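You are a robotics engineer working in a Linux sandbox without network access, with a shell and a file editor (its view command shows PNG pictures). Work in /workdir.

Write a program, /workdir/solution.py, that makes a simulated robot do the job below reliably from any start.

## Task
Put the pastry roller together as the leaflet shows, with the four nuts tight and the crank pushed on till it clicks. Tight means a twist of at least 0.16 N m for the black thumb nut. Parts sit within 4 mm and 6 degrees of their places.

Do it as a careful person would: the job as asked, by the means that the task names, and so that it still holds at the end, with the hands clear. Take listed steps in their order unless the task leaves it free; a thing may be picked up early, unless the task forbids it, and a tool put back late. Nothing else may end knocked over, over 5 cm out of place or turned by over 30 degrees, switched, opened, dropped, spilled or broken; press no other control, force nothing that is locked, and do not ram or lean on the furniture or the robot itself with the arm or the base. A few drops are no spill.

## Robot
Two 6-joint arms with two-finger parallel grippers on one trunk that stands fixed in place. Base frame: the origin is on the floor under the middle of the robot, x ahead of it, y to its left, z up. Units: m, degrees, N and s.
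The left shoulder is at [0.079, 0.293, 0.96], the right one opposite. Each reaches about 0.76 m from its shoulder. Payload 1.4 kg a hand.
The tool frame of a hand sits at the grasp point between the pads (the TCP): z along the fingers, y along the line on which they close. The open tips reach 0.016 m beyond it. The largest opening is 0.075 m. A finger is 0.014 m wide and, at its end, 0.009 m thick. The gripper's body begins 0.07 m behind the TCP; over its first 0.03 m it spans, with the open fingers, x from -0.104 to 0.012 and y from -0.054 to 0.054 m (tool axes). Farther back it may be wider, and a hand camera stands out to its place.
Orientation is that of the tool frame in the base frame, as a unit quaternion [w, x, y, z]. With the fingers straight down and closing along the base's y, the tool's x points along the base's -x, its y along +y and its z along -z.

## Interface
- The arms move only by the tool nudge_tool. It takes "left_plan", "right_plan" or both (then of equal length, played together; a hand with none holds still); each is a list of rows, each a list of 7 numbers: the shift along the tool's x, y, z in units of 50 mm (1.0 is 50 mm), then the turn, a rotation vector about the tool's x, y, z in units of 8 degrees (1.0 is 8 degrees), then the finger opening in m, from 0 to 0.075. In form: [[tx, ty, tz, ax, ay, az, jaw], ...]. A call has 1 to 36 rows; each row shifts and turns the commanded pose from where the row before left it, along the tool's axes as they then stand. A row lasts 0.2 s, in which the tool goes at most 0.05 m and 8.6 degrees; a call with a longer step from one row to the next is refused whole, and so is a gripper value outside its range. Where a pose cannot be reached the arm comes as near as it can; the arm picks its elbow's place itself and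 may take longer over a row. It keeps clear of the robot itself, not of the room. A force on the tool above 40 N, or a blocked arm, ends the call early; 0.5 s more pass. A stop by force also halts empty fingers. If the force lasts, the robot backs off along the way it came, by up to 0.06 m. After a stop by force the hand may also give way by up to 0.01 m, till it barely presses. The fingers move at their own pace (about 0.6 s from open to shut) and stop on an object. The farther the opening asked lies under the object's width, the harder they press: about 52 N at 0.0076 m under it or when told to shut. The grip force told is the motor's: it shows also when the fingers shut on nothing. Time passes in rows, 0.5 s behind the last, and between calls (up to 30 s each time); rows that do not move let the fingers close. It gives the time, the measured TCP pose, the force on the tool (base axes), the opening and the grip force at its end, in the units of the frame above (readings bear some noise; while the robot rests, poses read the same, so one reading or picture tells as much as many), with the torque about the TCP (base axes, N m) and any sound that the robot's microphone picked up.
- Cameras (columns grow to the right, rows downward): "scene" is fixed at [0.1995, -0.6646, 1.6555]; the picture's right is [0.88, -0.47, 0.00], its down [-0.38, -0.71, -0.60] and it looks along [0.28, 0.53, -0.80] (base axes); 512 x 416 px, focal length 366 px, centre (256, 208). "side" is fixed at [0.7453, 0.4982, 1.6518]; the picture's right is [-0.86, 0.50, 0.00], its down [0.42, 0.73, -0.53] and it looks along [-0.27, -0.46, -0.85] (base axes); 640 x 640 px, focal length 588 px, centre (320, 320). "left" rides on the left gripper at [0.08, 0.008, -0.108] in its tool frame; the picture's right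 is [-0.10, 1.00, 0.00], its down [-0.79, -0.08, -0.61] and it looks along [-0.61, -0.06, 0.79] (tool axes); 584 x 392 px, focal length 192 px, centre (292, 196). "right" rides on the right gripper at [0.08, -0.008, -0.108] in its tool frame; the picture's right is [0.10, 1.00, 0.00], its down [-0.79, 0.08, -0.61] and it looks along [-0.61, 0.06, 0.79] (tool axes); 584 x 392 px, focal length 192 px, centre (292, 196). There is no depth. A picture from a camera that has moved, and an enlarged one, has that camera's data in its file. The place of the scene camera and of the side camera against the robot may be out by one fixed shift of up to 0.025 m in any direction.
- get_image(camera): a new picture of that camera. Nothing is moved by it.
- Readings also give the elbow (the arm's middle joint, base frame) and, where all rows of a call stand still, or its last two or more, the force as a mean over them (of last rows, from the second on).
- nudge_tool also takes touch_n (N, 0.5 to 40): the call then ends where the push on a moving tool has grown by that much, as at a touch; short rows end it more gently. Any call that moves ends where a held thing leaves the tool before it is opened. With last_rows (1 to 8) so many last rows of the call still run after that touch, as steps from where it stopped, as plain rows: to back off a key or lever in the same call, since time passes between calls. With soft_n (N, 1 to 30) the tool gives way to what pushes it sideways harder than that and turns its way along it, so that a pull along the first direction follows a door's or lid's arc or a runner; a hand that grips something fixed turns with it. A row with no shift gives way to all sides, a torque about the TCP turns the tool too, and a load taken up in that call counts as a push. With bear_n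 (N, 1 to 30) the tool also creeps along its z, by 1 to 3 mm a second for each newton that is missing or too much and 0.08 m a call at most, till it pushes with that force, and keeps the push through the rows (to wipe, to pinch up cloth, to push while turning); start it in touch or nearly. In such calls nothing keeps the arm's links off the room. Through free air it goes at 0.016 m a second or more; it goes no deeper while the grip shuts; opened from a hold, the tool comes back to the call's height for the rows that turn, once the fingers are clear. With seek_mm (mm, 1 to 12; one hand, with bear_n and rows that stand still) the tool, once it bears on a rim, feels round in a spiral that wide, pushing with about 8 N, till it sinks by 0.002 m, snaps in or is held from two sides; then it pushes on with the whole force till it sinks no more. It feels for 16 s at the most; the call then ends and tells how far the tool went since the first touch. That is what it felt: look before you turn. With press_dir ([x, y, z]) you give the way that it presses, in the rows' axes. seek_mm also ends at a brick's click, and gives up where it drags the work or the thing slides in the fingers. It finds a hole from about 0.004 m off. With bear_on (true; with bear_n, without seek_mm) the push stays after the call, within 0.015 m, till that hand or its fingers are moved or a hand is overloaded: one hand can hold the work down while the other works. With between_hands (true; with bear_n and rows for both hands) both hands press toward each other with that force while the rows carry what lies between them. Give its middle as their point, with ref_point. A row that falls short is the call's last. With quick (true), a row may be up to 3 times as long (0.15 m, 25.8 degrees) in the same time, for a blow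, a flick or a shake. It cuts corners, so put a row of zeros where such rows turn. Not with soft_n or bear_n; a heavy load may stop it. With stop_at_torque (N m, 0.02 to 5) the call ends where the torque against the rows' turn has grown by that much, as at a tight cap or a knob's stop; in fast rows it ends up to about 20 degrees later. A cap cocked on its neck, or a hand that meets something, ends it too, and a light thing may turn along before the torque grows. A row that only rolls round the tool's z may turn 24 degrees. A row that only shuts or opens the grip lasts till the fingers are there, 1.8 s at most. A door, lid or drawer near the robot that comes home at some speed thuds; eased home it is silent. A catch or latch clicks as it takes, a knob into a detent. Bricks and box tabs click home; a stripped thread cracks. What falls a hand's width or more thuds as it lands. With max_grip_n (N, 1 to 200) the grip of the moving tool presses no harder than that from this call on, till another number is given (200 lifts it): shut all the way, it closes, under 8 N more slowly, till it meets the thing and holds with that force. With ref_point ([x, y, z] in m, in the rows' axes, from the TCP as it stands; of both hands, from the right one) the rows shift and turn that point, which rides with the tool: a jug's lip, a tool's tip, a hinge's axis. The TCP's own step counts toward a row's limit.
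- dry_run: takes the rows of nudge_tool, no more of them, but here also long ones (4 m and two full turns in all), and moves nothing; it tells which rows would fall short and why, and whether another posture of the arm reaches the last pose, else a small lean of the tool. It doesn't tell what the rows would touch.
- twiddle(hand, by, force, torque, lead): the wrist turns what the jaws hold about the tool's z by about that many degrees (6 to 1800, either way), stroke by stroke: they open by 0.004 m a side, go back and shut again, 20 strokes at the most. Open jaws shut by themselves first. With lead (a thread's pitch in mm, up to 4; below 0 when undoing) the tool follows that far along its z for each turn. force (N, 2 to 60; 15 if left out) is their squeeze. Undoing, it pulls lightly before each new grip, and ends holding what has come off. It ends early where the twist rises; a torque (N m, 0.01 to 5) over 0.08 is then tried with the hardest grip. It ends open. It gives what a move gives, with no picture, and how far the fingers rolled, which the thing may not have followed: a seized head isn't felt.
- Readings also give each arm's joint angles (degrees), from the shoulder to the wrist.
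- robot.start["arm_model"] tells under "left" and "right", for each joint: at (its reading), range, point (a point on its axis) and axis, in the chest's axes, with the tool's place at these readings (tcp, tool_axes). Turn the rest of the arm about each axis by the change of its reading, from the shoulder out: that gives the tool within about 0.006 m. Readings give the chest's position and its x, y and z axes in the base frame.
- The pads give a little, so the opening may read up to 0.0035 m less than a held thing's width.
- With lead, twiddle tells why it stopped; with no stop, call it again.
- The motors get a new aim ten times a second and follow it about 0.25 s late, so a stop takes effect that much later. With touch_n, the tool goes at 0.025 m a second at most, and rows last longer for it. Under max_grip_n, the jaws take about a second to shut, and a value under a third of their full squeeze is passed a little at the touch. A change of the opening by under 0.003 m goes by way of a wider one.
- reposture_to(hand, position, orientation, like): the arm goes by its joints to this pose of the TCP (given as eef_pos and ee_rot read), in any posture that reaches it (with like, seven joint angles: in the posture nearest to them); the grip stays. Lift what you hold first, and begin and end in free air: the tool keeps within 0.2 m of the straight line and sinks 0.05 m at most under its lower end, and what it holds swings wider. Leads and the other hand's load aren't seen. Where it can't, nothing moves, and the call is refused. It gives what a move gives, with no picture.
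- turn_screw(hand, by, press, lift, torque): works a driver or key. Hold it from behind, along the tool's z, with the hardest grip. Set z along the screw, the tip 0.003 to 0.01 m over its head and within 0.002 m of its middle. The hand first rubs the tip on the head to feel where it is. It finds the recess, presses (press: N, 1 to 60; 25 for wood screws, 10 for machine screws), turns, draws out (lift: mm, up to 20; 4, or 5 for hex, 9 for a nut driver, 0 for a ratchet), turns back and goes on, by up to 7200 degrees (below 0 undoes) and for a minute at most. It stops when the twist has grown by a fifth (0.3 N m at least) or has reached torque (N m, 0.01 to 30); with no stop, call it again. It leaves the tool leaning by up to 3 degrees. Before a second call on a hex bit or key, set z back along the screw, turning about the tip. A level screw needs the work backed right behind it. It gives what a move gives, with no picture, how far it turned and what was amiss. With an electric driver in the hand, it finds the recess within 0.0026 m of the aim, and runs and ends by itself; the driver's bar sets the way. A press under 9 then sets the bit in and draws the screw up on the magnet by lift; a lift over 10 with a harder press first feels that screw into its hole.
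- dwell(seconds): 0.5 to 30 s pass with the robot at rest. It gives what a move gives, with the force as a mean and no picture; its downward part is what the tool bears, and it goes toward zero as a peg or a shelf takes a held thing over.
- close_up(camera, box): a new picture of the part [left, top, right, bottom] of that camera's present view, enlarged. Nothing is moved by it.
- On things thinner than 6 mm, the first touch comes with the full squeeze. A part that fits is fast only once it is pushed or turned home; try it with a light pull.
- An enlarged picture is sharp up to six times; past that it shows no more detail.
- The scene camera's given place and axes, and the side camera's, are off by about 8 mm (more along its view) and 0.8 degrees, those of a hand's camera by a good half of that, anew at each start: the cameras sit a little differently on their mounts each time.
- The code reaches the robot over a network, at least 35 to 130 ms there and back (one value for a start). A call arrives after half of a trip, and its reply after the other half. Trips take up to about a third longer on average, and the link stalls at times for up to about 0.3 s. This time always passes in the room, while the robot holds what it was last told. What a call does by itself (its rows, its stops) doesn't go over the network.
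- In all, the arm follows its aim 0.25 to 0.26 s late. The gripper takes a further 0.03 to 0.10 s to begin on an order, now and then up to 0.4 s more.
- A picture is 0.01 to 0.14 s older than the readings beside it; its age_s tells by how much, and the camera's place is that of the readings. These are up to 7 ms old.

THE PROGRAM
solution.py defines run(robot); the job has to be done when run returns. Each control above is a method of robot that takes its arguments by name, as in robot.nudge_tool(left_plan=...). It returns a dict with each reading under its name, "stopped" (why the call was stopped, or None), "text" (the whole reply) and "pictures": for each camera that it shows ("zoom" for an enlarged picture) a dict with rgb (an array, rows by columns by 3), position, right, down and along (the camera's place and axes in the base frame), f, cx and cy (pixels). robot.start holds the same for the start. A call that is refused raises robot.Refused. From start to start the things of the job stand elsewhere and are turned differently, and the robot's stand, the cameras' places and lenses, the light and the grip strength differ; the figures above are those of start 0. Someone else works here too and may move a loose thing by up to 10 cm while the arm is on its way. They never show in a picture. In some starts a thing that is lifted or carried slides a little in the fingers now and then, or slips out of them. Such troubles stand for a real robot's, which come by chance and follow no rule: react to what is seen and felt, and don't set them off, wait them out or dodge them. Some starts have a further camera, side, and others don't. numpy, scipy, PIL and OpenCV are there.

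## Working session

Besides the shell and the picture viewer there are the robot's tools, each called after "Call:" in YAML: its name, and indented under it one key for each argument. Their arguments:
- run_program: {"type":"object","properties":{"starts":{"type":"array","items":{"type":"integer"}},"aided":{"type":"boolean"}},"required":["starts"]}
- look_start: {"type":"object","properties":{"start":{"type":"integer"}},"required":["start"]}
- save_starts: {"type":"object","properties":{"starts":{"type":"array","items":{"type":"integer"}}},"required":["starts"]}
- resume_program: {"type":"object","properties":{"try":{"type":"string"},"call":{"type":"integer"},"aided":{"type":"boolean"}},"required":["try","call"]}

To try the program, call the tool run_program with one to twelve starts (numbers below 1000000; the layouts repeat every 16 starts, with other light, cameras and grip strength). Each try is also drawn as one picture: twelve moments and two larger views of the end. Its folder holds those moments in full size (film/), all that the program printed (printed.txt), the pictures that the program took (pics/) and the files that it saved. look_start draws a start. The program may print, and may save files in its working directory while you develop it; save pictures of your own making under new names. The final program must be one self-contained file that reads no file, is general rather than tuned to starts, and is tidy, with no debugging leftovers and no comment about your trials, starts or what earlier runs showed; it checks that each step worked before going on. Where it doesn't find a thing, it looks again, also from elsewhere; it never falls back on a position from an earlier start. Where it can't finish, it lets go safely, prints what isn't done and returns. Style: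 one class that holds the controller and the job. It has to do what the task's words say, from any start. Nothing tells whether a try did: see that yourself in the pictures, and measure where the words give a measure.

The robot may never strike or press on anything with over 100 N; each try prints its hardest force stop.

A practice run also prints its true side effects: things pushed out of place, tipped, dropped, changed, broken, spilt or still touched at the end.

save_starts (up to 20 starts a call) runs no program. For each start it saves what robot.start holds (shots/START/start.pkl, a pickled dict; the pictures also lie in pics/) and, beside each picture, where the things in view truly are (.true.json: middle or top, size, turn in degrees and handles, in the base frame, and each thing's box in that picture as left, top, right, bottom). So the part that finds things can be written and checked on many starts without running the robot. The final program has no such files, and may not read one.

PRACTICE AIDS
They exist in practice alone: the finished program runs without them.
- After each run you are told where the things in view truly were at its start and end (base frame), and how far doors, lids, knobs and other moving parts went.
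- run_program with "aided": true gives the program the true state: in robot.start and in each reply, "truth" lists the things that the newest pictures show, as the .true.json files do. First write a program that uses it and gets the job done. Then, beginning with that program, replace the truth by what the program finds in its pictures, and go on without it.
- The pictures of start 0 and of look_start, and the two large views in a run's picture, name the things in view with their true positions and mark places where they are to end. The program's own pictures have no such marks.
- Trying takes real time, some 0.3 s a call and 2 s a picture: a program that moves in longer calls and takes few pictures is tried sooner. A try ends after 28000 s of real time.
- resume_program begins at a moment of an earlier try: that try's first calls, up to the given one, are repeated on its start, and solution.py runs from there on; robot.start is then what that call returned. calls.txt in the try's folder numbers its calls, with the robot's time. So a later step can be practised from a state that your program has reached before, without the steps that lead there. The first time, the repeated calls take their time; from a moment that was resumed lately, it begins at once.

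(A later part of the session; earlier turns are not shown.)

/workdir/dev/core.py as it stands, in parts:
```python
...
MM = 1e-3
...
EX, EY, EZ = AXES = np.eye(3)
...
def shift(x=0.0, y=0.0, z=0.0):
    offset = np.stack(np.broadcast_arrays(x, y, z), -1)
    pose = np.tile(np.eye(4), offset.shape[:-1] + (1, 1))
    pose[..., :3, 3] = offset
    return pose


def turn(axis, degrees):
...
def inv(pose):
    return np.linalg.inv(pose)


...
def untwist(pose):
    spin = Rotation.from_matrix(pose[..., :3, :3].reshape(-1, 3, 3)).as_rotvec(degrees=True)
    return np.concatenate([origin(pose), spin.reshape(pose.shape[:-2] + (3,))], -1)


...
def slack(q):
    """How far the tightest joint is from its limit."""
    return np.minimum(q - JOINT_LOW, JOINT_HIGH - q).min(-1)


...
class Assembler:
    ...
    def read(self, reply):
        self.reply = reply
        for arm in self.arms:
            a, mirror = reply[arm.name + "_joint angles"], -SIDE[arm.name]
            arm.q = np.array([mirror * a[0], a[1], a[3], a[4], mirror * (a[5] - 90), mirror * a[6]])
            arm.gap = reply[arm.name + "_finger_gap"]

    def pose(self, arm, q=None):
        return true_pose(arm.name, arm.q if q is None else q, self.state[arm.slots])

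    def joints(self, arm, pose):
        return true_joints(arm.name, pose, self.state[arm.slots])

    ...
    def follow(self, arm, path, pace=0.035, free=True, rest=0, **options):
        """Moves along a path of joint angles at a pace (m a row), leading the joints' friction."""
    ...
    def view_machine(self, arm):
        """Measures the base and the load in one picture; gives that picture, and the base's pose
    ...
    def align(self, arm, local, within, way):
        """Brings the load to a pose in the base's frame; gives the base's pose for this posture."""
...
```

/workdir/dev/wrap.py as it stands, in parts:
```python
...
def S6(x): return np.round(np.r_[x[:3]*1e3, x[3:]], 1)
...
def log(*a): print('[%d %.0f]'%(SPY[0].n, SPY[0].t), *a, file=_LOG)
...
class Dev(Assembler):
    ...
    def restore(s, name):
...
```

```bash
cd /workdir && cat src/e_plan.py src/f_act.py
```

```text
    # -------------------------------------------------------------------------------- planning

    def rate(self, arm, tools, gaps, floors, costs, relief, way_in, drop=0.0, closing=None):
        """Chooses from each row of tool poses the cheapest, counting reach and clearance in.

        Gives the costs (infinite where none will do), the columns, and how much higher than its
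        pose the tool has to stop.
        """
        size = tools.shape[:2]
        gaps, floors, costs = (np.broadcast_to(a, size).copy() for a in (gaps, floors, costs))
        tips = (tools[..., 2, :] @ [0, 0, 16 * MM, 1] - np.abs(tools[..., 2, 0]) * 7 * MM
                - np.abs(tools[..., 2, 1]) * (gaps / 2 + 5 * MM))
        live = np.isfinite(costs) & (tools[..., 2, 2] < -0.5) & (tips > floors + 2.4 * MM)
        q, room = np.zeros(size + (6,)), np.zeros(size)
        both = self.joints(arm, np.stack([tools[live], shift(*way_in) @ tools[live]]))
        q[live], room[live] = both[0], np.minimum(slack(both), (both[..., 2] - 28) / 2).min(0)
        costs += np.where(room > 2, 4 * ramp(room, 14, 2), np.inf)
        costs += 3 * ramp(tips - floors, 7 * MM, 2.4 * MM)
        costs += 5 * np.arccos(np.clip(-tools[..., 2, 2], -1, 1)) ** 2
        best = Record(costs=np.full(size[0], np.inf), columns=np.zeros(size[0], int),
                      lifts=np.zeros(size[0]))
        order, width = np.argsort(costs), 50 if size[0] == 1 else 1
        for first in range(0, min(size[1], 40 * width), width):
            rows, ranks = np.nonzero(np.take_along_axis(costs, order[:, first:first + width], 1)
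                                     < best.costs[:, None] - (first > 4 * width) * 3)
            columns = order[rows, first + ranks]
            lifts = self.shortfall(arm, relief, q[rows, columns], gaps[rows, columns]).clip(0)
            if closing is not None:
                fingers = hand_skin(closing.widths[columns])[:, len(PALM_SKIN):]
                lifts = np.maximum(lifts, self.sunk(closing.relief, act(
                    tools[rows, columns], fingers))[:, [0, 0, 1, 1]])
            totals = (costs[rows, columns][:, None] + [7, 2, 0.6, 0]
                      + np.where(lifts > drop, np.inf, lifts / 0.006))
            for row, column, total, lift in zip(rows, columns, totals, lifts):
                if total.min() < best.costs[row]:
                    best.costs[row], best.columns[row] = total.min(), column
                    best.lifts[row] = lift[total.argmin()]
        return best

    def rate_places(self, arm, kind, places, hold, relief):
        """For each of the holds: the best of the places to put a part."""
        return self.rate(arm, places.poses @ hold.poses[:, None], hold.widths[:, None] + 9 * MM,
                         act(places.poses, SHAPES[kind].corners)[..., 2].min(1),
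                         places.costs + hold.costs[:, None], relief, places.way_in, places.drop)

    def plan_pick(self, arm, thing, places, relief, near=None):
        """The cheapest grasp by which the arm can take a thing and put it to one of the places;
        preferably near a given pose."""
        poses = thing.pose @ spins(thing.kind)
        hold = holds(thing.kind, poses)
        onward = self.rate_places(arm, thing.kind, places, hold, relief).costs
        # A far part may have to be taken askew; the closing fingers then turn it.
        askew = len(poses) == 1 and thing.kind not in ("feed table", "crank")
        spin, index, yaw, roll, room = grid(
            np.arange(len(poses)), np.flatnonzero(np.isfinite(onward)),
            (0, 15, -15, 30, -30, 45, -45) if askew else [0],
            (0, 8, -8, 16, -16, 24, -24) if askew or thing.kind == "nut" else [0], (12 * MM, 20 * MM))
        if not len(index):
            return Record(cost=np.inf)
        pads = poses[spin] @ hold.poses[index] @ shift(z=PAD)
        centres = shift(*origin(pads).T)
        tilts = twist(np.c_[np.zeros((len(roll), 3)), unit(np.cross(EZ, pads[:, :3, 1])) * roll[:, None]])
        tools = centres @ turn(Z, yaw) @ tilts @ inv(centres) @ pads @ shift(z=-PAD)
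        gaps = np.minimum(0.075, hold.widths[index] / np.cos(np.radians(yaw)) + room
                          + 0.02 * np.tan(np.radians(np.abs(yaw) + np.abs(roll) / 2)))
        costs = onward[index] + np.abs(yaw) / 5 + np.abs(roll) / 2 - room / 0.008
        if near is not None:
            distance, angle = apart(near, tools)
            costs += np.minimum(3, distance / 0.01 + angle / 10)
        closing = Record(relief=self.relief(-1, thing) + 1.5 * MM * thing.misses, widths=hold.widths[index])
        best = self.rate(arm, tools[None], gaps, act(thing.pose, thing.body.corners)[:, 2].min(),
                         costs, relief, HOVER, closing=closing)
        k = best.columns[0]
        return Record(cost=best.costs[0], arm=arm, thing=thing, places=places, tool=tools[k],
                      gap=gaps[k], width=hold.widths[index[k]], skew=abs(yaw[k]) + abs(roll[k]),
                      grip=inv(spins(thing.kind)[spin[k]] @ hold.poses[index[k]]))

    def plan_place(self, arm, places):
        """The pose in which to let go of the load, at the cheapest of the places, or None."""
        hold = Record(poses=inv(arm.grip)[None], widths=np.array([arm.width]), costs=np.zeros(1))
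        best = self.rate_places(arm, arm.load.kind, places, hold, self.relief(floor=-1))
        if np.isfinite(best.costs[0]):
            return shift(z=best.lifts[0]) @ places.poses[best.columns[0]]

    def places_of(self, seat):
        return Record(poses=self.base.pose @ seat.poses, costs=np.zeros(len(seat.poses)),
                      way_in=self.base.pose[:3, :3] @ seat.way_in, drop=seat.drop)

    def stands(self, thing, places, relief):
        """Free places on the table from which a thing is a step nearer to its places."""
        kind, ways = thing.kind, rests(thing.kind)
        present = max(ways, key=lambda way: abs(way[0][2, :3] @ thing.pose[2, :3] + 0.01))[1]
        rest, turns = max((way for way in ways if way[1] < max(present, 1)), key=lambda way: way[1])
        x, y, yaw = grid(np.arange(0.22, 0.6, 0.015), np.arange(-0.6, 0.6, 0.015),
                         np.arange(0, 360, 15) if kind != "nut" or turns else [0])
        poses = shift(x, y, self.ground(x, y)) @ turn(Z, yaw) @ rest
        points = act(poses, thing.body.skin[::max(1, len(thing.body.skin) // 50)])
        i, j = np.moveaxis(((points[..., :2] - MAP_CORNER) / CELL + 0.5).astype(int), -1, 0)
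        costs = np.where((self.level[i, j] & (relief[i, j, 2] < self.table())).all(1), 0, np.inf)
        costs += 2 * (relief[i, j, 3] > self.table()).any(1)
        for end in (thing.pose, places.poses[0]):
            costs += 2 * (norm(origin(poses - end)[:, :2], axis=1) / 0.3) ** 2
        chosen = np.argsort(costs + np.random.default_rng(0).exponential(20, len(costs)))[:200]
        poses, costs = poses[chosen], costs[chosen]
        if not turns:
            hold, onward = holds(kind, rest @ spins(kind)), []
            tools = (poses[:, None, None] @ spins(kind)[::2, None] @ hold.poses).reshape(len(poses), -1, 4, 4)
            for arm in self.arms:
                ahead = self.rate_places(arm, kind, places, hold, relief).costs
                onward.append(self.rate(arm, tools, np.resize(hold.widths, tools.shape[1]) + 0.02,
                                        self.table(), np.resize(ahead, tools.shape[1]), relief, HOVER).costs)
            costs = costs + np.min(onward, 0)
        poses = (poses[:, None] @ spins(kind)).reshape(-1, 4, 4)
        return Record(poses=poses, costs=np.repeat(costs, len(spins(kind))), way_in=HOVER, drop=0.0)

    def ground(self, x, y):
        """The height of the table, or of a tray's floor."""
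        points, heights = np.c_[x, y, 0 * x], self.table() + 0 * x
        for tray in self.loose("tray"):
            within = (np.abs(act(inv(tray.pose), points)) < TRAY * MM)[:, :2].all(1)
            heights = heights + TRAY_FLOOR * MM * within
        return heights

    def plan_fetch(self, things, places):
        """The best grasp of any of the things, for their places or else for a stand on the way."""
        relief = self.relief(floor=-1)
        plans = [self.plan_pick(arm, thing, places, relief) for thing in things for arm in self.arms]
        if min(plan.cost for plan in plans) > DETOUR:
            for thing in things:
                stands = self.stands(thing, places, relief)
                plans += [self.plan_pick(arm, thing, stands, relief) for arm in self.arms]
        return min(plans, key=lambda plan: plan.cost)

    # ---------------------------------------------------------------------- picking and placing

    def footing(self, thing):
        """How far a thing's lowest point is believed to be above the ground."""
        foot = act(thing.pose, thing.body.corners)[:, 2].min() - 2 * MM * ("roller" in thing.kind)
        return foot - self.ground(*thing.pose[:2, 3:])[0]

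    def sight(self, thing, picture):
        """Measures a standing thing anew; tells whether the picture shows it there."""
        pose = shift(z=-self.footing(thing)) @ thing.pose
        doubt = spread(np.array([5, 5, 0.5]), np.array([1.5, 1.5, 3]), pose, thing.body.skin.mean(0))
        found = locate(thing.body, pose, picture, doubt, self.blocks(thing))
        if found.merit > FOUND and found.share > 0.25:
            thing.pose = found.pose
        return thing.pose is found.pose

    def sight_around(self, thing, picture):
        """Measures the loose things next to a thing in the same picture."""
        for other in self.loose(*KIT, "long roller", "tray"):
            nearest = norm(act(other.pose, other.body.skin) - origin(thing.pose), axis=1).min()
            if other is thing or nearest > 0.08:
                continue
            if other.kind != "tray":
                self.sight(other, picture)
                continue
            other.pose[2, 3] = self.table() + np.clip(self.footing(thing), -3 * MM, 3 * MM)
            doubt = spread(np.array([4, 4, 0.01]), np.array([0.01, 0.01, 0.7]), other.pose)
            found = fit(other.body, other.pose, [picture], doubt, (4, 2.5, 1.5, 0.8), self.blocks(other))
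            if found.score > 0.5:
                other.pose = found.pose

    def inspect(self, arm, picture=None, leeway=1.0):
        """Measures how the load sits in the hand."""
        load = arm.load
        load.pose = self.pose(arm) @ arm.grip
        picture = picture or self.photo_of(arm, act(load.pose, load.body.corners), 0.012)
        doubt = spread(np.array([4, 0.8, 4]) * leeway, np.array([1.5, 6, 1.5]) * leeway, arm.grip,
                       act(inv(arm.grip), [PAD * EZ])[0])
        found = locate(load.body, picture.tool @ arm.grip, picture, doubt, NO_BLOCKS)
        if found.merit < FOUND:
            raise Setback(f"the {load.kind} does not sit in the hand as it should")
        arm.grip, load.pose = inv(picture.tool) @ found.pose, found.pose

    def go(self, arm, tool):
        if not self.travel(arm, self.joints(arm, tool)):
            raise Setback("there is no clear way for the arm")

    def approach(self, things, places):
        """Hovers over one of the things; gives a grasp that suits what the camera sees there."""
        plan = self.plan_fetch(things, places)
        for _ in range(4):
            if np.isinf(plan.cost):
                break
            arm, thing, hover = plan.arm, plan.thing, plan.tool
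            self.set_jaws(arm, plan.gap)
            self.go(arm, shift(*HOVER) @ hover)
            picture = self.photo_of(arm, act(thing.pose, thing.body.corners), 0.05)
            if not self.sight(thing, picture):
                raise Setback(f"the {thing.kind} is not where it was")
            self.sight_around(thing, picture)
            plan = self.plan_pick(arm, thing, plan.places, self.relief(floor=-1), hover)
            if np.isinf(plan.cost):
                plan = self.plan_fetch([thing], places)
            elif np.all(np.array(apart(hover, plan.tool)) < (0.02, 17)):
                return plan
        raise Setback(f"no grasp for the {things[0].kind} is within reach")

    def pick(self, plan):
        arm, goal = plan.arm, plan.tool
        if abs(plan.gap - arm.jaw) > 3 * MM:
            self.set_jaws(arm, plan.gap)
        self.glide(arm, shift(*HOVER * 0.7) @ goal)
        self.glide(arm, goal, 0.012)
        if miss(self.pose(arm), goal) < 6 * MM:
            self.settle(arm, goal, 1.6 * MM, tries=1)
            self.set_jaws(arm, 0)
        if not -4 * MM < arm.gap - plan.width < 1.2 * MM:
            self.set_jaws(arm, plan.gap)
            self.glide(arm, shift(*HOVER) @ goal)
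            plan.thing.misses += 1
            raise Setback(f"the fingers did not close on the {plan.thing.kind}")
        arm.load, arm.grip, arm.width = plan.thing, plan.grip, plan.width
        self.glide(arm, shift(*HOVER) @ goal)
        self.inspect(arm)

    def release(self, arm, way_out):
        self.set_jaws(arm, min(0.075, arm.gap + 10 * MM))
        arm.load.pose, arm.load = self.pose(arm) @ arm.grip, None
        self.glide(arm, shift(*way_out) @ self.pose(arm))

    def set_down(self, arm, pose):
        thing, goal = arm.load, pose @ inv(arm.grip)
        self.go(arm, shift(*HOVER) @ goal)
        self.glide(arm, goal, 0.012, free=False)
        self.release(arm, HOVER)
        thing.pose = pose
        self.sight(thing, self.photo_of(arm, act(pose, thing.body.corners), 0.03))

    def fetch(self, seat):
        """Takes a part for the seat, by way of a stand if need be; gives the arm that holds it."""
        things = self.loose(seat.kind)
        for _ in range(4):
            plan = self.approach(things, self.places_of(seat))
            self.pick(plan)
            arm, things = plan.arm, [plan.thing]
            if self.plan_place(arm, self.places_of(seat)) is not None:
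                return arm
            stands = self.stands(plan.thing, self.places_of(seat), self.relief(floor=-1))
            self.set_down(arm, self.plan_place(arm, stands))
        raise Setback(f"the {seat.kind} cannot be brought to its place")

    # -------------------------------------------------------------------------------- building

    def view_machine(self, arm):
        """Measures the base and the load in one picture; gives that picture, and the base's pose
        as the hand has to take it in this posture."""
        corners = act(self.base.pose, self.base.body.corners)
        if arm.load is not None:
            corners = np.r_[corners, act(self.pose(arm) @ arm.grip, arm.load.body.corners)]
        picture = self.photo_of(arm, corners, 0.005)
        if arm.load is not None:
            self.inspect(arm, picture, 0.5)
        base = self.sight_base([picture])
        if base is None:
            raise Setback("the base is not where it was")
        return self.register(picture), base

    def align(self, arm, local, within, way):
        """Brings the load to a pose in the base's frame; gives the base's pose for this posture."""
        for _ in range(4):
            _, base = self.view_machine(arm)
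            goal, way_now = base @ local @ inv(arm.grip), base[:3, :3] @ way
            if miss(self.pose(arm), goal, way_now) < 1.3 * within:
                break
            self.settle(arm, goal, within, way_now)
        return base

    def hover_over(self, arm, seat):
        """Takes the load to the start of its way in; gives its pose there and the one in which to
        let go, both in the base's frame."""
        local = inv(self.base.pose) @ self.plan_place(arm, self.places_of(seat))
        above = shift(*seat.way_in - origin(local - seat.pose)) @ local
        self.go(arm, self.base.pose @ shift(z=0.008) @ above @ inv(arm.grip))
        return above, local

    def press(self, thing, local):
        """Pushes down on a part with shut fingers, as far as a point in the base's frame."""
        yaw, pitch = grid(np.arange(-180, 180, 15), np.arange(-45, 46, 7.5))
        tools = self.base.pose @ shift(*local) @ hanging(yaw, pitch) @ shift(z=-17 * MM)
        relief, plans = self.relief(without=thing), []
        for arm in self.arms:
            effort = np.abs(self.joints(arm, tools) - arm.q).max(1) / 20
            plans.append((self.rate(arm, tools[None], 0, 0, effort, relief, 0.04 * EZ), arm))
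        best, arm = min(plans, key=lambda plan: plan[0].costs[0])
        if np.isinf(best.costs[0]):
            raise Setback(f"the {thing.kind} cannot be pressed home")
        tool = inv(self.base.pose) @ tools[best.columns[0]]
        above, below = shift(z=0.04) @ tool, shift(z=-0.012) @ tool
        self.set_jaws(arm, 0)
        self.go(arm, self.base.pose @ above)
        _, base = self.view_machine(arm)
        self.settle(arm, base @ above, 1.5 * MM, EZ)
        self.glide(arm, base @ below, 0.01, free=False, rest=1)
        self.glide(arm, base @ above, start=base @ below)
        self.set_jaws(arm, 0.05)
        return arm

    def seated_pose(self, arm, thing, seated, highest):
        """Finds a part on the base, at its seat or stuck above it."""
        picture, base = self.view_machine(arm)
        fits = []
        for height in np.arange(0, highest + 3 * MM, 6 * MM):
            pose = base @ shift(z=height) @ seated
            fits.append(locate(thing.body, pose, picture, spread(1.5, 1.5), self.blocks(thing)))
        best = max(fits, key=lambda found: found.merit + 0.12 * (found is fits[0]))
        if best.merit < LIKELY:
            raise Setback(f"the {thing.kind} is not on the base")
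        thing.pose = best.pose
        return inv(base) @ best.pose

    def insert(self, arm, seat):
        thing = arm.load
        above, local = self.hover_over(arm, seat)
        for _ in range(4):
            base = self.align(arm, above, (1 if seat.kind in BLOCKS else 1.7) * MM, seat.way_in)
            start, depth = self.pose(arm), min(0.022, origin(above - local)[2])
            entered = base @ shift(z=-depth) @ above @ inv(arm.grip)
            self.glide(arm, entered, 0.006, free=False)
            if origin(self.pose(arm) - entered)[2] < 5 * MM:
                break
            self.glide(arm, start, start=entered)
        else:
            raise Setback(f"the {seat.kind} does not go in")
        self.glide(arm, base @ local @ inv(arm.grip), 0.012, start=entered, free=False)
        drop = origin(local - seat.pose)[2]
        seated = shift(z=-drop) @ local
        self.release(arm, origin(above - local))
        found = self.seated_pose(arm, thing, seated, drop)
        if seat.kind in BLOCKS and origin(found - seated)[2] > 3.5 * MM:
            arm = self.press(thing, origin(seated) + thing.body.corners[:, 2].max() * EZ)
            found = self.seated_pose(arm, thing, seated, drop)
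        thing.seat, thing.pose = seated, self.base.pose @ seated

    def install(self, seat):
        self.insert(self.fetch(seat), seat)
```

```bash
cd /workdir && cat dev/wrap.py dev/r5.py dev/off.py mk.sh dev/ed.py dev/sh.py; ls runs | tail; ls runs/023_start28 | head -50
```

```text
# ===== development wrapper =====
import pickle, time, traceback
np.set_printoptions(linewidth=200, suppress=True, precision=2)
_LOG = open('log.txt', 'w', buffering=1)
def S6(x): return np.round(np.r_[x[:3]*1e3, x[3:]], 1)
def P6(T): return np.round(np.r_[T[:3,3]*1e3, np.degrees(np.arctan2(T[1,0],T[0,0])), np.degrees(np.arccos(np.clip(T[2,2],-1,1)))], 1)
class Spy:
    def __init__(s, r): s._r=r; s.start=r.start; s.Refused=r.Refused; s.n=0; s.truth=r.start.get('truth'); s.t=r.start.get('t',0); s.last=None
    def __getattr__(s, name):
        f=getattr(s._r,name)
        def call(**k):
            s.n+=1; r=f(**k); s.last=r; s.t=r.get('t',s.t)
            if r.get('truth') is not None and r.get('pictures'): s.truth=r['truth']
            if r.get('stopped'): log('   STOPPED', name, r['stopped'])
            for key in r:
                if 'out of reach' in key or 'sound' in key or 'heard' in key: log('   NOTE', key, r[key])
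            return r
        return call
SPY=[None]
def log(*a): print('[%d %.0f]'%(SPY[0].n, SPY[0].t), *a, file=_LOG)
_fit=fit; LASTFIT=[]
def fit(body, pose, pictures, covariance, widths, blocks=None, mean=None):
    f=_fit(body,pose,pictures,covariance,widths,blocks,mean); LASTFIT.append((body,f,pictures,blocks,pose)); del LASTFIT[:-40]; return f
_locate=locate; LASTLOC=[None]; LASTLOCS=[]
def locate(body,pose,picture,*a,**k):
    f=_locate(body,pose,picture,*a,**k); f.picture=picture; LASTLOC[0]=f; LASTLOCS.append(f); del LASTLOCS[:-12]; return f
def overlay(picture, items, name):
    im=np.ascontiguousarray(picture.rgb[:,:,::-1])
    for body,pose,blocks,col in items:
        pts=act(pose,outline(body,pose,picture)[0]); pts=pts[in_view(picture,pts,blocks)]
        for u in project(picture,pts): cv2.circle(im,(int(u[0]*16),int(u[1]*16)),8,col,-1,cv2.LINE_AA,4)
    cv2.imwrite(name,im,[cv2.IMWRITE_JPEG_QUALITY,88])
class Dev(Assembler):
    def __init__(s, robot):
        SPY[0]=Spy(robot); s.shots=[]; s.small=[]; super().__init__(SPY[0])
    def photo(s, arm, box=None):
        p=super().photo(arm,box); p.n=SPY[0].n; p.truth=SPY[0].truth
        s.shots.append(dict(n=p.n,arm=arm.name,q=p.q,gap=p.gap,f=p.f,centre=p.centre,pose=p.pose,tool=p.tool,white=p.white,truth=p.truth,box=box)); return p
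    def calibrate_mount(s, arm):
        m=arm.mount.copy(); ok=super().calibrate_mount(arm); log('mount',arm.name,ok,S6(untwist(m@inv(arm.mount))),'score %.2f'%max(f[1].score for f in LASTFIT[-18:]),arm.white); return ok
    def sight_base(s, pictures, *a, **k):
        b=s.base_pose(s.state); r=super().sight_base(pictures,*a,**k); body,f,_,blocks,_=LASTFIT[-1]
        log('base',pictures[0].arm.name,'pic',pictures[0].n,'score %.2f share %.2f'%(f.score,f.share),'innov',S6(untwist(inv(b)@f.pose)),'->',s.state[-4:]*[1e3,1e3,1e3,1],'' if r is not None else 'FAILED')
        if r is None or f.score<.5: overlay(pictures[0],[(body,f.pose,blocks,(255,0,255))],'o%04d_base.jpg'%pictures[0].n)
        return r
    def sight(s, thing, picture, *a, **k):
        b=thing.pose; r=super().sight(thing,picture,*a,**k); f=LASTLOC[0]
        log('sight',thing.kind,'pic',picture.n,'merit %.2f score %.2f share %.2f'%(f.merit,f.score,f.share),'moved',S6(untwist(inv(b)@f.pose)),'' if r else 'FAILED')
        picture.items=getattr(picture,'items',[])+[(thing.body,f.pose,s.blocks(thing),(255,0,255) if r else (0,0,255))]
        overlay(picture,picture.items,'o%04d_sight.jpg'%picture.n); return r
    def sight_around(s, thing, picture):
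        super().sight_around(thing,picture); overlay(picture,picture.items+[(t.body,t.pose,None,(255,255,0)) for t in s.loose('tray')],'o%04d_sight.jpg'%picture.n)
    def inspect(s, arm, *a, **k):
        g=arm.grip; r=False
        try: super().inspect(arm,*a,**k); r=True
        finally:
            f=LASTLOC[0]; picture=f.picture
            log('inspect',arm.load.kind,'pic',picture.n,'merit %.2f score %.2f share %.2f gap %.1f'%(f.merit,f.score,f.share,arm.gap*1e3),'moved',S6(untwist(inv(picture.tool)@f.pose@inv(g))),'' if r else 'FAILED')
            overlay(picture,[(arm.load.body,f.pose,None,(255,0,255))],'o%04d_hand.jpg'%picture.n)
    def pick(s, plan):
        log('PICK',plan.thing.kind,plan.arm.name,'cost %.1f skew %d gap %.0f'%(plan.cost,plan.skew,plan.gap*1e3),'tool',P6(plan.tool),'grip',S6(untwist(inv(plan.grip)))[:3]); super().pick(plan)
    def seated_pose(s, arm, thing, seated, highest):
        del LASTLOCS[:]
        try: r=super().seated_pose(arm,thing,seated,highest); log('SEATED',thing.kind,S6(untwist(inv(seated)@r)),'drop %.0f'%(highest*1e3),'merits',np.array([f.merit for f in LASTLOCS])); return r
        finally:
            if LASTLOCS: p=LASTLOCS[-1].picture; overlay(p,[(thing.body,thing.pose,s.blocks(thing),(255,0,255))],'o%04d_seat.jpg'%p.n)
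    def press(s, *a):
        r=super().press(*a); log('PRESS',r.name); return r
    def follow(s, arm, path, *a, **k):
        q,way=arm.q,arm.way; r=super().follow(arm,path,*a,**k); d=path[-1]-q
        if np.abs(d).max()<2: s.small.append((arm.name,q,way,arm.way,d,arm.q-q))
        return r
    def settle(s, arm, goal, *a, **k):
        n=SPY[0].n; e=S6(untwist(inv(goal)@s.pose(arm))); super().settle(arm,goal,*a,**k); log('  settle',SPY[0].n-n,e,'->',S6(untwist(inv(goal)@s.pose(arm))))
    def drive(s, arm, goal, relief):
        ok=super().drive(arm,goal,relief)
        if not ok: log('drive failed',arm.name,arm.q,goal)
        return ok
    def dump(s, name='state.pkl', **more):
        pickle.dump(dict(state=s.state,doubt=s.doubt,arms=[dict(vars(a),load=None if a.load is None else [t is a.load for t in s.things].index(True)) for a in s.arms],things=[{k:v for k,v in vars(t).items() if k!='body'} for t in s.things],shots=s.shots,small=s.small,far=s.far,level=s.level,**more),open(name,'wb'))
    def restore(s, name):
        d=pickle.load(open(name,'rb')); s.state,s.doubt=d['state'],d['doubt']; s.far=d.get('far',.62); s.level=d.get('level')
        s.things=[Record(**{'misses':0,**t},body=SHAPES[t['kind']]) for t in d['things']]; s.base=s.things[0]
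        s.arms=[Record(**a) for a in d['arms']]
        for a in s.arms:
            if not hasattr(a,'f'): a.f=[x['f'] for x in d['shots'] if x['arm']==a.name][0]; a.size=(584,392)
        for a in s.arms: a.load=None if a.load is None else s.things[a.load]
        return d
def run(robot):
    a=Dev(robot); t0=time.process_time()
    try:
        a.calibrate(); a.survey()
        for t in a.things: log('thing',t.kind,P6(t.pose),'%.2f'%getattr(t,'merit',0),'%.2f'%getattr(t,'stub',0))
        a.dump('s0.pkl'); log('DUMP',0)
        for k,st in list(enumerate(LEAFLET))[:10]:
            for _ in range(3):
                try: a.install(st); break
                except Setback as e: log('SETBACK',e)
            a.dump('s%d.pkl'%(k+1)); log('DUMP',k+1)
        st=LEAFLET[10]; arm=a.fetch(st); above,local=a.hover_over(arm,st); base=a.align(arm,above,1*MM,EZ); a.dump('nut.pkl',above=above,local=local); log('DUMP nut')
        z=lambda: 'nut at '+str(S6(untwist(inv(local)@inv(base)@a.pose(arm)@arm.grip)))+' F %s T %s'%(a.reply[arm.name+'_contact_force'],a.reply[arm.name+'_torque'])
        log('NUT',z())
        a.glide(arm,base@shift(z=.004)@local@inv(arm.grip),.005,free=False); log('NUT',z())
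        for k in range(8):
            a.read(a.robot.twiddle(hand=arm.name,by=360,lead=1.25,torque=.25)); arm.aim=arm.q; log('NUT',z(),a.reply['text'][:300].replace('\n',' '))
            if 'twist' in a.reply['text'][:300]: break
    except Exception: print(traceback.format_exc()[-600:]); a.dump()
    print('cpu',time.process_time()-t0)
import sys,pickle,glob,time; sys.path[:0]=['dev','.']
from core import *
import core
from mont import mont
np.set_printoptions(linewidth=200,suppress=True,precision=2)
def S6(x): return np.round(np.r_[x[:3]*1e3, x[3:]], 1)
def P6(T): return np.round(np.r_[T[:3,3]*1e3, np.degrees(np.arctan2(T[1,0],T[0,0])), np.degrees(np.arccos(np.clip(T[2,2],-1,1)))], 1)
class Fake:
    def __init__(s): s.start=pickle.load(open('shots/0/start.pkl','rb'))
def load(run,name='state.pkl'):
    d=pickle.load(open(f'runs/{run}/{name}','rb')); s=Assembler(Fake()); s.state,s.doubt=d['state'],d['doubt']
    s.things=[Record(**t,body=SHAPES[t['kind']]) for t in d['things']]
    if s.things: s.base=s.things[0]
    s.arms=[Record(**a) for a in d['arms']]
    for a in s.arms: a.load=None if a.load is None else s.things[a.load]
    for a in s.arms:
        if not hasattr(a,'f'): a.f=[x['f'] for x in d['shots'] if x['arm']==a.name][0]; a.size=(584,392)
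    s.far=d.get('far',.62); s.level=d.get('level')
    s.d=d; s.run=run; return s
def surveyed(run):
    s=load(run); s.things=[Record(**t,body=SHAPES[t['kind']]) for t in pickle.load(open(f'runs/{run}/things.pkl','rb'))]; s.base=s.things[0]; s.surveyed=True
    for t in sorted([t for t in s.things if t.kind=='short roller'],key=lambda t:t.pose[0,3])[:1]: t.kind='long roller'; t.body=SHAPES[t.kind]
    s.map_level_ground([pic(s,n) for n in s.d['survey']]); return s
def pic(s,n,asis=False):
    sh=[x for x in s.d['shots'] if x['n']==n][0]; fs=sorted([f for f in glob.glob(f'runs/{s.run}/pics/*.png') if '/000_' not in f],key=lambda f:int(f.split('/')[-1].split('_')[0])); fs=fs[-len(s.d['shots']):]; rgb=cv2.imread(fs[[x['n'] for x in s.d['shots']].index(n)])[:,:,::-1].copy()
    arm=[a for a in s.arms if a.name==sh['arm']][0]
    p=Record(arm=arm,q=sh['q'],gap=sh['gap'],rgb=rgb,f=sh['f'],white=arm.white,centre=sh['centre'],colours=None,smooth=cv2.GaussianBlur(rgb.astype(np.float32),(0,0),.7),truth=sh['truth'],n=n)
    s.register(p)
    if asis: p.blocks=p.blocks@p.tool@inv(sh['tool']); p.pose,p.tool=sh['pose'],sh['tool']
    return p
def overlay(picture,items,scale=1,im=None):
    if im is None: im=cv2.resize(picture.rgb[:,:,::-1],None,fx=scale,fy=scale,interpolation=cv2.INTER_CUBIC)
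    for body,pose,col,*bl in items:
        pts=act(pose,outline(body,pose,picture)[0]); pts=pts[in_view(picture,pts,*bl)]
        for u in (project(picture,pts)+.5)*scale-.5: cv2.circle(im,(int(u[0]*16),int(u[1]*16)),8,col,-1,cv2.LINE_AA,4)
    return im
#!/bin/bash
cd /workdir; cat src/*.py > dev/core.py; cat dev/core.py dev/wrap.py "$@" > solution.py; python3 -m py_compile solution.py
def sub(f,a,b,n=1):
    f='/workdir/'+f; s=open(f).read(); assert s.count(a)>=1,(f,a); assert n==0 or s.count(a)==1,('many',f,a); open(f,'w').write(s.replace(a,b))
def span(f,a,b,new):
    f='/workdir/'+f; s=open(f).read(); i=s.index(a); j=s.index(b,i+1) if b else len(s); open(f,'w').write(s[:i]+new+s[j:])
import sys,glob,cv2; sys.path.insert(0,'.')
from mont import mont
run=sys.argv[1]; ims=[]
for n in sys.argv[2:]:
    for f in sorted(glob.glob(f'runs/{run}/o{int(n):04d}*.jpg'))[:1]:
        im=cv2.imread(f); cv2.putText(im,n,(5,20),0,.6,(0,255,255),2); ims.append(im)
mont(ims,'v/a.png',3,1 if len(ims)<=3 else .85)
015_start28
016_start28
017_start28
018_start28
019_start28
020_start28
021_start28
022_start28
023_start19
023_start28
calls.txt
film
film.png
log.txt
nut.pkl
o0033_base.jpg
o0060_sight.jpg
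o0062_sight.jpg
o0066_sight.jpg
o0071_hand.jpg
o0073_hand.jpg
o0076_hand.jpg
o0081_seat.jpg
o0089_seat.jpg
o0092_sight.jpg
o0098_hand.jpg
o0103_sight.jpg
o0107_sight.jpg
o0112_hand.jpg
o0114_hand.jpg
o0119_hand.jpg
o0123_hand.jpg
o0128_seat.jpg
o0132_sight.jpg
o0138_hand.jpg
o0140_hand.jpg
o0143_hand.jpg
o0148_seat.jpg
o0151_sight.jpg
o0157_hand.jpg
o0162_sight.jpg
o0166_sight.jpg
o0171_hand.jpg
o0173_hand.jpg
o0175_hand.jpg
o0180_seat.jpg
o0183_sight.jpg
o0188_hand.jpg
o0190_hand.jpg
o0193_hand.jpg
o0198_seat.jpg
o0202_sight.jpg
o0207_hand.jpg
o0209_hand.jpg
o0213_base.jpg
o0213_hand.jpg
o0218_base.jpg
o0218_seat.jpg
o0223_sight.jpg
o0226_sight.jpg
```

```bash
cd /workdir && tail -25 runs/023_start28/log.txt | cut -c1-420; tail -12 runs/023_start28/calls.txt | cut -c1-400; ls runs/023_start28/film; cat runs/023_start28/printed.txt | tail -20 | cut -c1-300
```

```text
[308 514] inspect nut pic 308 merit 0.70 score 0.70 share 0.94 gap 26.5 moved [-0.1  0.   0.5  0.1 -0.6 -0. ] 
[308 514] base left pic 308 score 0.44 share 0.57 innov [ 0.6 -0.1 -1.   0.1  0.2  0.1] -> [312.22 -61.18 739.39  80.89] 
[310 516]   settle 2 [ 1.2 -0.2  1.4  0.1 -0.8  0. ] -> [-0.1 -0.2  1.3  0.2  0.3 -0.1]
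[311 516] inspect nut pic 311 merit 0.72 score 0.72 share 0.94 gap 26.5 moved [-0.2  0.   0.1  0.   0.5 -0. ] 
[311 516] base left pic 311 score 0.44 share 0.57 innov [-0.2 -0.5 -0.4  0.   0.2  0.1] -> [312.32 -61.03 739.34  80.91] 
[311 516] DUMP nut
[311 516] NUT nut at [-0.1  0.2 16.3  0.3  0.7  0.1] F [2.0, -2.2, 0.2] T [0.01, -0.03, 0.01]
[312 517] NUT nut at [-0.1  0.3  6.4  0.2  0.2 -0.3] F [-0.3, 0.4, 0.5] T [0.02, 0.03, 0.03]
[313 541]    STOPPED twiddle the grip shut on nothing
[313 541]    NOTE heard thud, thud
[313 541] NUT nut at [ -0.5  -5.8  -3.1  -0.3  -0.1 -20. ] F [-0.3, 0.3, 0.3] T [-0.01, 0.02, 0.01] t: 541.0 left_eef_pos: [0.2957, -0.0046, 0.9042] left_ee_rot: [-0.014, -0.26, 0.965, -0.035] left_contact_force: [-0.3, 0.3, 0.3] left_mean force: [0.33, 0.0, 0.36] left_torque: [-0.01, 0.02, 0.01] left_finger_gap: 0.0005 left_grasp_force: 0.1 left_joint angles: [44.5, 26.1, 0.0, 90.2, 61.0, 86.6, 7
[314 543]    STOPPED twiddle the jaws are shut, and hold nothing
[314 543] NUT nut at [ -0.5  -5.8  -3.1  -0.3  -0.1 -20. ] F [0.4, -0.5, 0.3] T [0.0, 0.05, 0.01] t: 543.2 left_eef_pos: [0.2956, -0.0046, 0.9042] left_ee_rot: [-0.014, -0.26, 0.965, -0.035] left_contact_force: [0.4, -0.5, 0.3] left_mean force: [0.12, -0.09, 0.2] left_torque: [0.0, 0.05, 0.01] left_finger_gap: 0.0005 left_grasp_force: 0.0 left_joint angles: [44.5, 26.1, 0.0, 90.2, 61.0, 86.6, 74
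[315 545]    STOPPED twiddle the jaws are shut, and hold nothing
[315 545] NUT nut at [ -0.5  -5.8  -3.1  -0.3  -0.1 -20. ] F [0.9, -0.1, 0.0] T [0.0, 0.0, 0.02] t: 545.3 left_eef_pos: [0.2956, -0.0046, 0.9042] left_ee_rot: [-0.014, -0.26, 0.965, -0.035] left_contact_force: [0.9, -0.1, 0.0] left_mean force: [0.18, -0.19, 0.04] left_torque: [0.0, 0.0, 0.02] left_finger_gap: 0.0005 left_grasp_force: 0.0 left_joint angles: [44.5, 26.1, 0.0, 90.2, 61.0, 86.6, 74
[316 548]    STOPPED twiddle the jaws are shut, and hold nothing
[316 548] NUT nut at [ -0.5  -5.8  -3.1  -0.3  -0.1 -20. ] F [0.1, 0.0, 0.1] T [0.0, 0.01, 0.0] t: 547.5 left_eef_pos: [0.2956, -0.0045, 0.9042] left_ee_rot: [-0.014, -0.26, 0.965, -0.035] left_contact_force: [0.1, 0.0, 0.1] left_mean force: [0.27, -0.22, 0.5] left_torque: [0.0, 0.01, 0.0] left_finger_gap: 0.0005 left_grasp_force: 0.0 left_joint angles: [44.5, 26.1, 0.0, 90.2, 61.0, 86.6, 74.8
[317 550]    STOPPED twiddle the jaws are shut, and hold nothing
[317 550] NUT nut at [ -0.5  -5.8  -3.1  -0.3  -0.1 -20. ] F [0.3, 0.1, 0.3] T [0.01, -0.01, -0.04] t: 549.7 left_eef_pos: [0.2956, -0.0045, 0.9042] left_ee_rot: [-0.014, -0.26, 0.965, -0.035] left_contact_force: [0.3, 0.1, 0.3] left_mean force: [-0.01, 0.02, 0.45] left_torque: [0.01, -0.01, -0.04] left_finger_gap: 0.0005 left_grasp_force: 0.1 left_joint angles: [44.5, 26.1, 0.0, 90.2, 61.0, 86.6,
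[318 552]    STOPPED twiddle the jaws are shut, and hold nothing
[318 552] NUT nut at [ -0.5  -5.8  -3.1  -0.3  -0.1 -20. ] F [0.4, 0.7, 0.5] T [0.03, 0.01, 0.01] t: 551.8 left_eef_pos: [0.2956, -0.0045, 0.9042] left_ee_rot: [-0.014, -0.26, 0.965, -0.035] left_contact_force: [0.4, 0.7, 0.5] left_mean force: [0.21, -0.18, 0.5] left_torque: [0.03, 0.01, 0.01] left_finger_gap: 0.0005 left_grasp_force: 0.0 left_joint angles: [44.5, 26.1, 0.0, 90.2, 61.0, 86.6, 74
[319 554]    STOPPED twiddle the jaws are shut, and hold nothing
[319 554] NUT nut at [ -0.5  -5.8  -3.1  -0.3  -0.1 -20. ] F [-0.3, -0.8, 0.7] T [0.04, 0.04, 0.03] t: 554.0 left_eef_pos: [0.2956, -0.0045, 0.9042] left_ee_rot: [-0.014, -0.26, 0.965, -0.035] left_contact_force: [-0.3, -0.8, 0.7] left_mean force: [0.22, -0.22, 0.38] left_torque: [0.04, 0.04, 0.03] left_finger_gap: 0.0005 left_grasp_force: 0.0 left_joint angles: [44.5, 26.1, 0.0, 90.2, 61.0, 86.6,
[320 556]    STOPPED twiddle the jaws are shut, and hold nothing
[320 556] NUT nut at [ -0.1  -5.3  -3.5  -0.2  -0.1 -20. ] F [-0.6, 0.0, 0.1] T [0.0, 0.0, 0.0] t: 556.1 left_eef_pos: [0.2956, -0.0045, 0.9042] left_ee_rot: [-0.014, -0.26, 0.965, -0.035] left_contact_force: [-0.6, 0.0, 0.1] left_mean force: [0.24, 0.05, 0.27] left_torque: [0.0, 0.0, 0.0] left_finger_gap: 0.0005 left_grasp_force: 0.1 left_joint angles: [44.5, 26.1, 0.0, 90.3, 61.0, 86.6, 74.8
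309 514.7 s nudge_tool
310 515.6 s nudge_tool
311 515.7 s close_up
312 517.1 s nudge_tool
313 541.0 s twiddle
314 543.2 s twiddle
315 545.3 s twiddle
316 547.5 s twiddle
317 549.7 s twiddle
318 551.8 s twiddle
319 554.0 s twiddle
320 556.1 s twiddle
00_0s.png
01_25s.png
02_49s.png
03_67s.png
04_122s.png
05_153s.png
06_197s.png
07_244s.png
08_306s.png
09_359s.png
10_455s.png
11_556s.png
cpu 94.342515902
```

View /workdir/runs/023_start28/film.png

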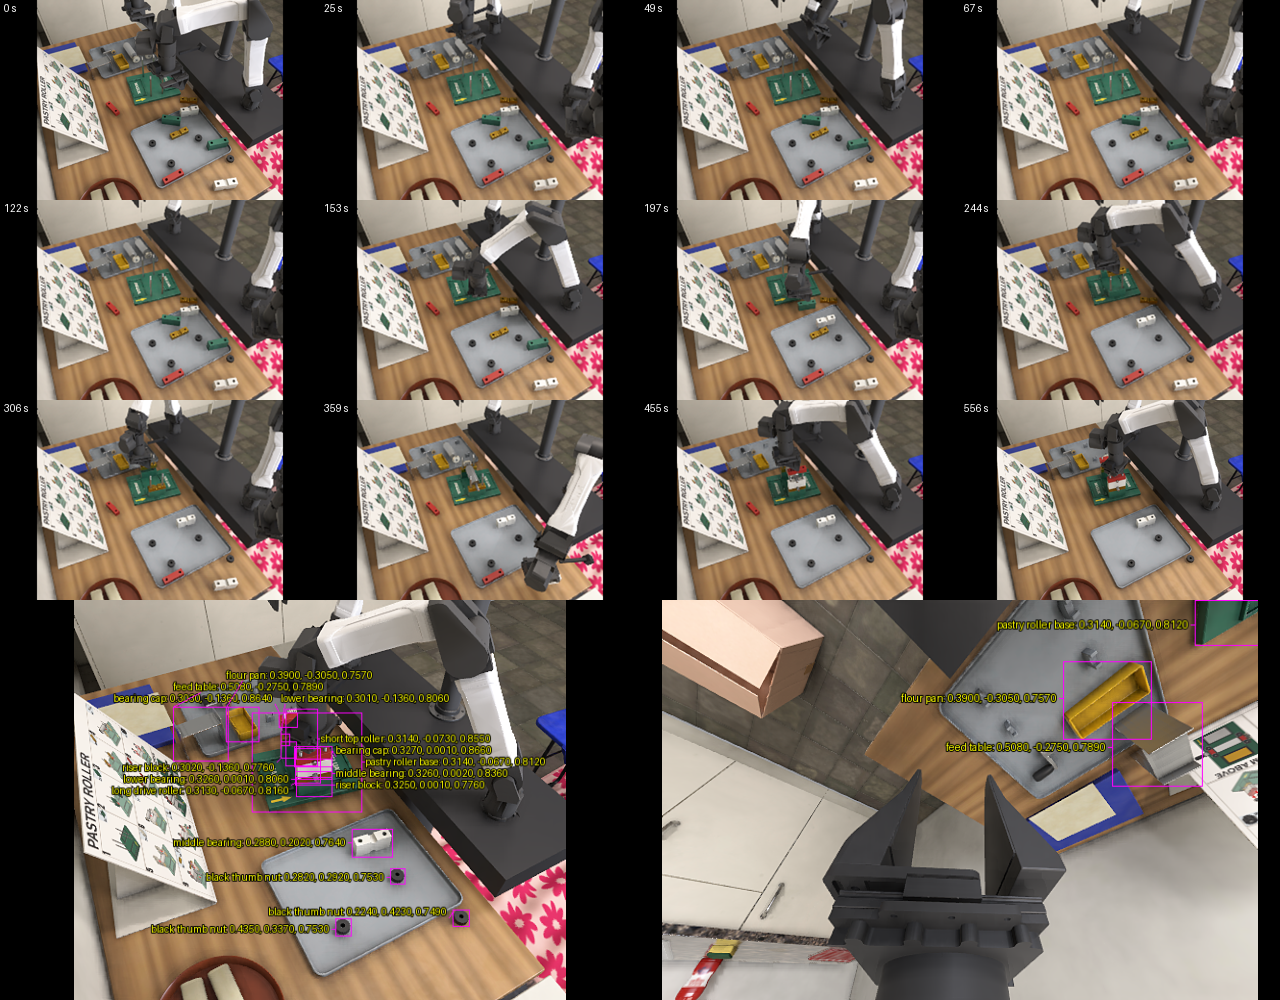

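```bash
cd /workdir && cat > dev/r8.py <<'EOF'
def run(robot):
    a=Dev(robot); d=a.restore('/workdir/runs/023_start28/nut.pkl'); a.read(robot.start); local=d['local']
    arm=[x for x in a.arms if x.load is not None][0]
    try:
        log('q',arm.q,'aim',arm.aim,'gap',arm.gap)
        _,base=a.view_machine(arm)
        z=lambda: 'nut at '+str(S6(untwist(inv(local)@inv(base)@a.pose(arm)@arm.grip)))+' F %s T %s gap %.1f q %s'%(a.reply[arm.name+'_contact_force'],a.reply[arm.name+'_torque'],arm.gap*1e3,arm.q)
        T=lambda h,ang: base@shift(z=h)@local@turn(Z,ang)@inv(arm.grip)
        angs=np.arange(-240,241,10); q=a.joints(arm,T(0,angs)); log('range',angs[slack(q)>3])
        ok=angs[slack(q)>3]; hi,lo=ok.max(),ok.min()
        log('NUT',z())
        def arc(h0,h1,a0,a1,**k):
            n=2+int(abs(a1-a0)/2); path=a.joints(arm,T(np.linspace(h0,h1,n),np.linspace(a0,a1,n)))
            r=a.follow(arm,path,k.pop('pace',.02),free=False,rest=2,**k); log('NUT cmd',h1*1e3,a1,z(),r)
        arc(.016,.016,0,hi)
        base=a.align(arm,shift(z=.016)@local@turn(Z,hi),1*MM,EZ)
        arc(.016,.008,hi,hi,pace=.005); arc(.008,.004,hi,hi,pace=.005); arc(.004,0,hi,hi,pace=.005); arc(0,-.004,hi,hi,pace=.005)
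        a.view_machine(arm); a.robot.close_up(camera='side',box=[230,190,360,320])
        for x,y in zip(np.linspace(hi,lo,5),np.linspace(hi,lo,5)[1:]): arc(-.004,-.004,x,y)
        a.robot.close_up(camera='side',box=[230,190,360,320])
        arc(-.004,.004,lo,lo,pace=.005); arc(.004,.012,lo,lo,pace=.005); arc(.012,.02,lo,lo,pace=.005)
        a.view_machine(arm); a.robot.close_up(camera='side',box=[230,190,360,320])
    except Exception: print(traceback.format_exc()[-600:])
EOF
./mk.sh dev/r8.py
```

```text
(no output)
```

Call:
resume_program:
  try: "023_start28"
  call: 311

```text
start 28: the program ran to its end; ended at 540 s after 23 calls; force stops 0; side effects: pr nut3 is still touched; picture: runs/024_start28/film.png
truly, at the start (base frame, m): pastry roller base middle [0.314, -0.067, 0.812], turned 80.0 degrees; riser block middle [0.341, 0.169, 0.764], turned 53.0 degrees; riser block middle [0.235, 0.353, 0.764], turned -105.0 degrees; lower bearing middle [0.34, 0.235, 0.754], turned -90.0 degrees; lower bearing middle [0.206, 0.097, 0.75], turned -121.0 degrees; middle bearing middle [0.246, 0.163, 0.764], turned 73.0 degrees; middle bearing middle [0.308, 0.493, 0.76], turned -109.0 degrees; bearing cap middle [0.454, 0.384, 0.754], turned -89.0 degrees; bearing cap middle [0.541, -0.02, 0.75], turned 15.0 degrees; long drive roller middle [0.236, -0.367, 0.767], turned 180.0 degrees; short top roller middle [0.311, -0.358, 0.767], turned 180.0 degrees; feed table middle [0.508, -0.275, 0.789], turned 3.0 degrees; flour pan middle [0.39, -0.305, 0.757], turned -90.0 degrees; black thumb nut middle [0.435, 0.337, 0.753], turned -102.0 degrees; black thumb nut middle [0.282, 0.292, 0.753], turned -168.0 degrees; black thumb nut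 middle [0.224, 0.423, 0.749], turned 77.0 degrees
truly, at the end (base frame, m): pastry roller base middle [0.314, -0.067, 0.812], turned 80.0 degrees; riser block middle [0.325, 0.001, 0.776], turned 80.0 degrees; riser block middle [0.302, -0.137, 0.776], turned -100.0 degrees; lower bearing middle [0.326, 0.001, 0.806], turned -99.0 degrees; lower bearing middle [0.301, -0.136, 0.806], turned -100.0 degrees; middle bearing middle [0.286, 0.203, 0.764], turned 86.0 degrees; middle bearing middle [0.326, 0.002, 0.836], turned -100.0 degrees; bearing cap middle [0.326, 0.001, 0.866], turned -100.0 degrees; bearing cap middle [0.302, -0.136, 0.864], turned 80.0 degrees; long drive roller middle [0.314, -0.067, 0.816], turned -10.0 degrees; short top roller middle [0.314, -0.073, 0.855], turned -6.0 degrees; feed table middle [0.508, -0.275, 0.789], turned 3.0 degrees; flour pan middle [0.39, -0.305, 0.757], turned -90.0 degrees; black thumb nut middle [0.435, 0.337, 0.753], turned -102.0 degrees; black thumb nut middle [0.282, 0.292, 0.753], turned -168.0 degrees; black thumb nut middle [0.224, 0.423, 0.749], turned 77.0 degrees
```

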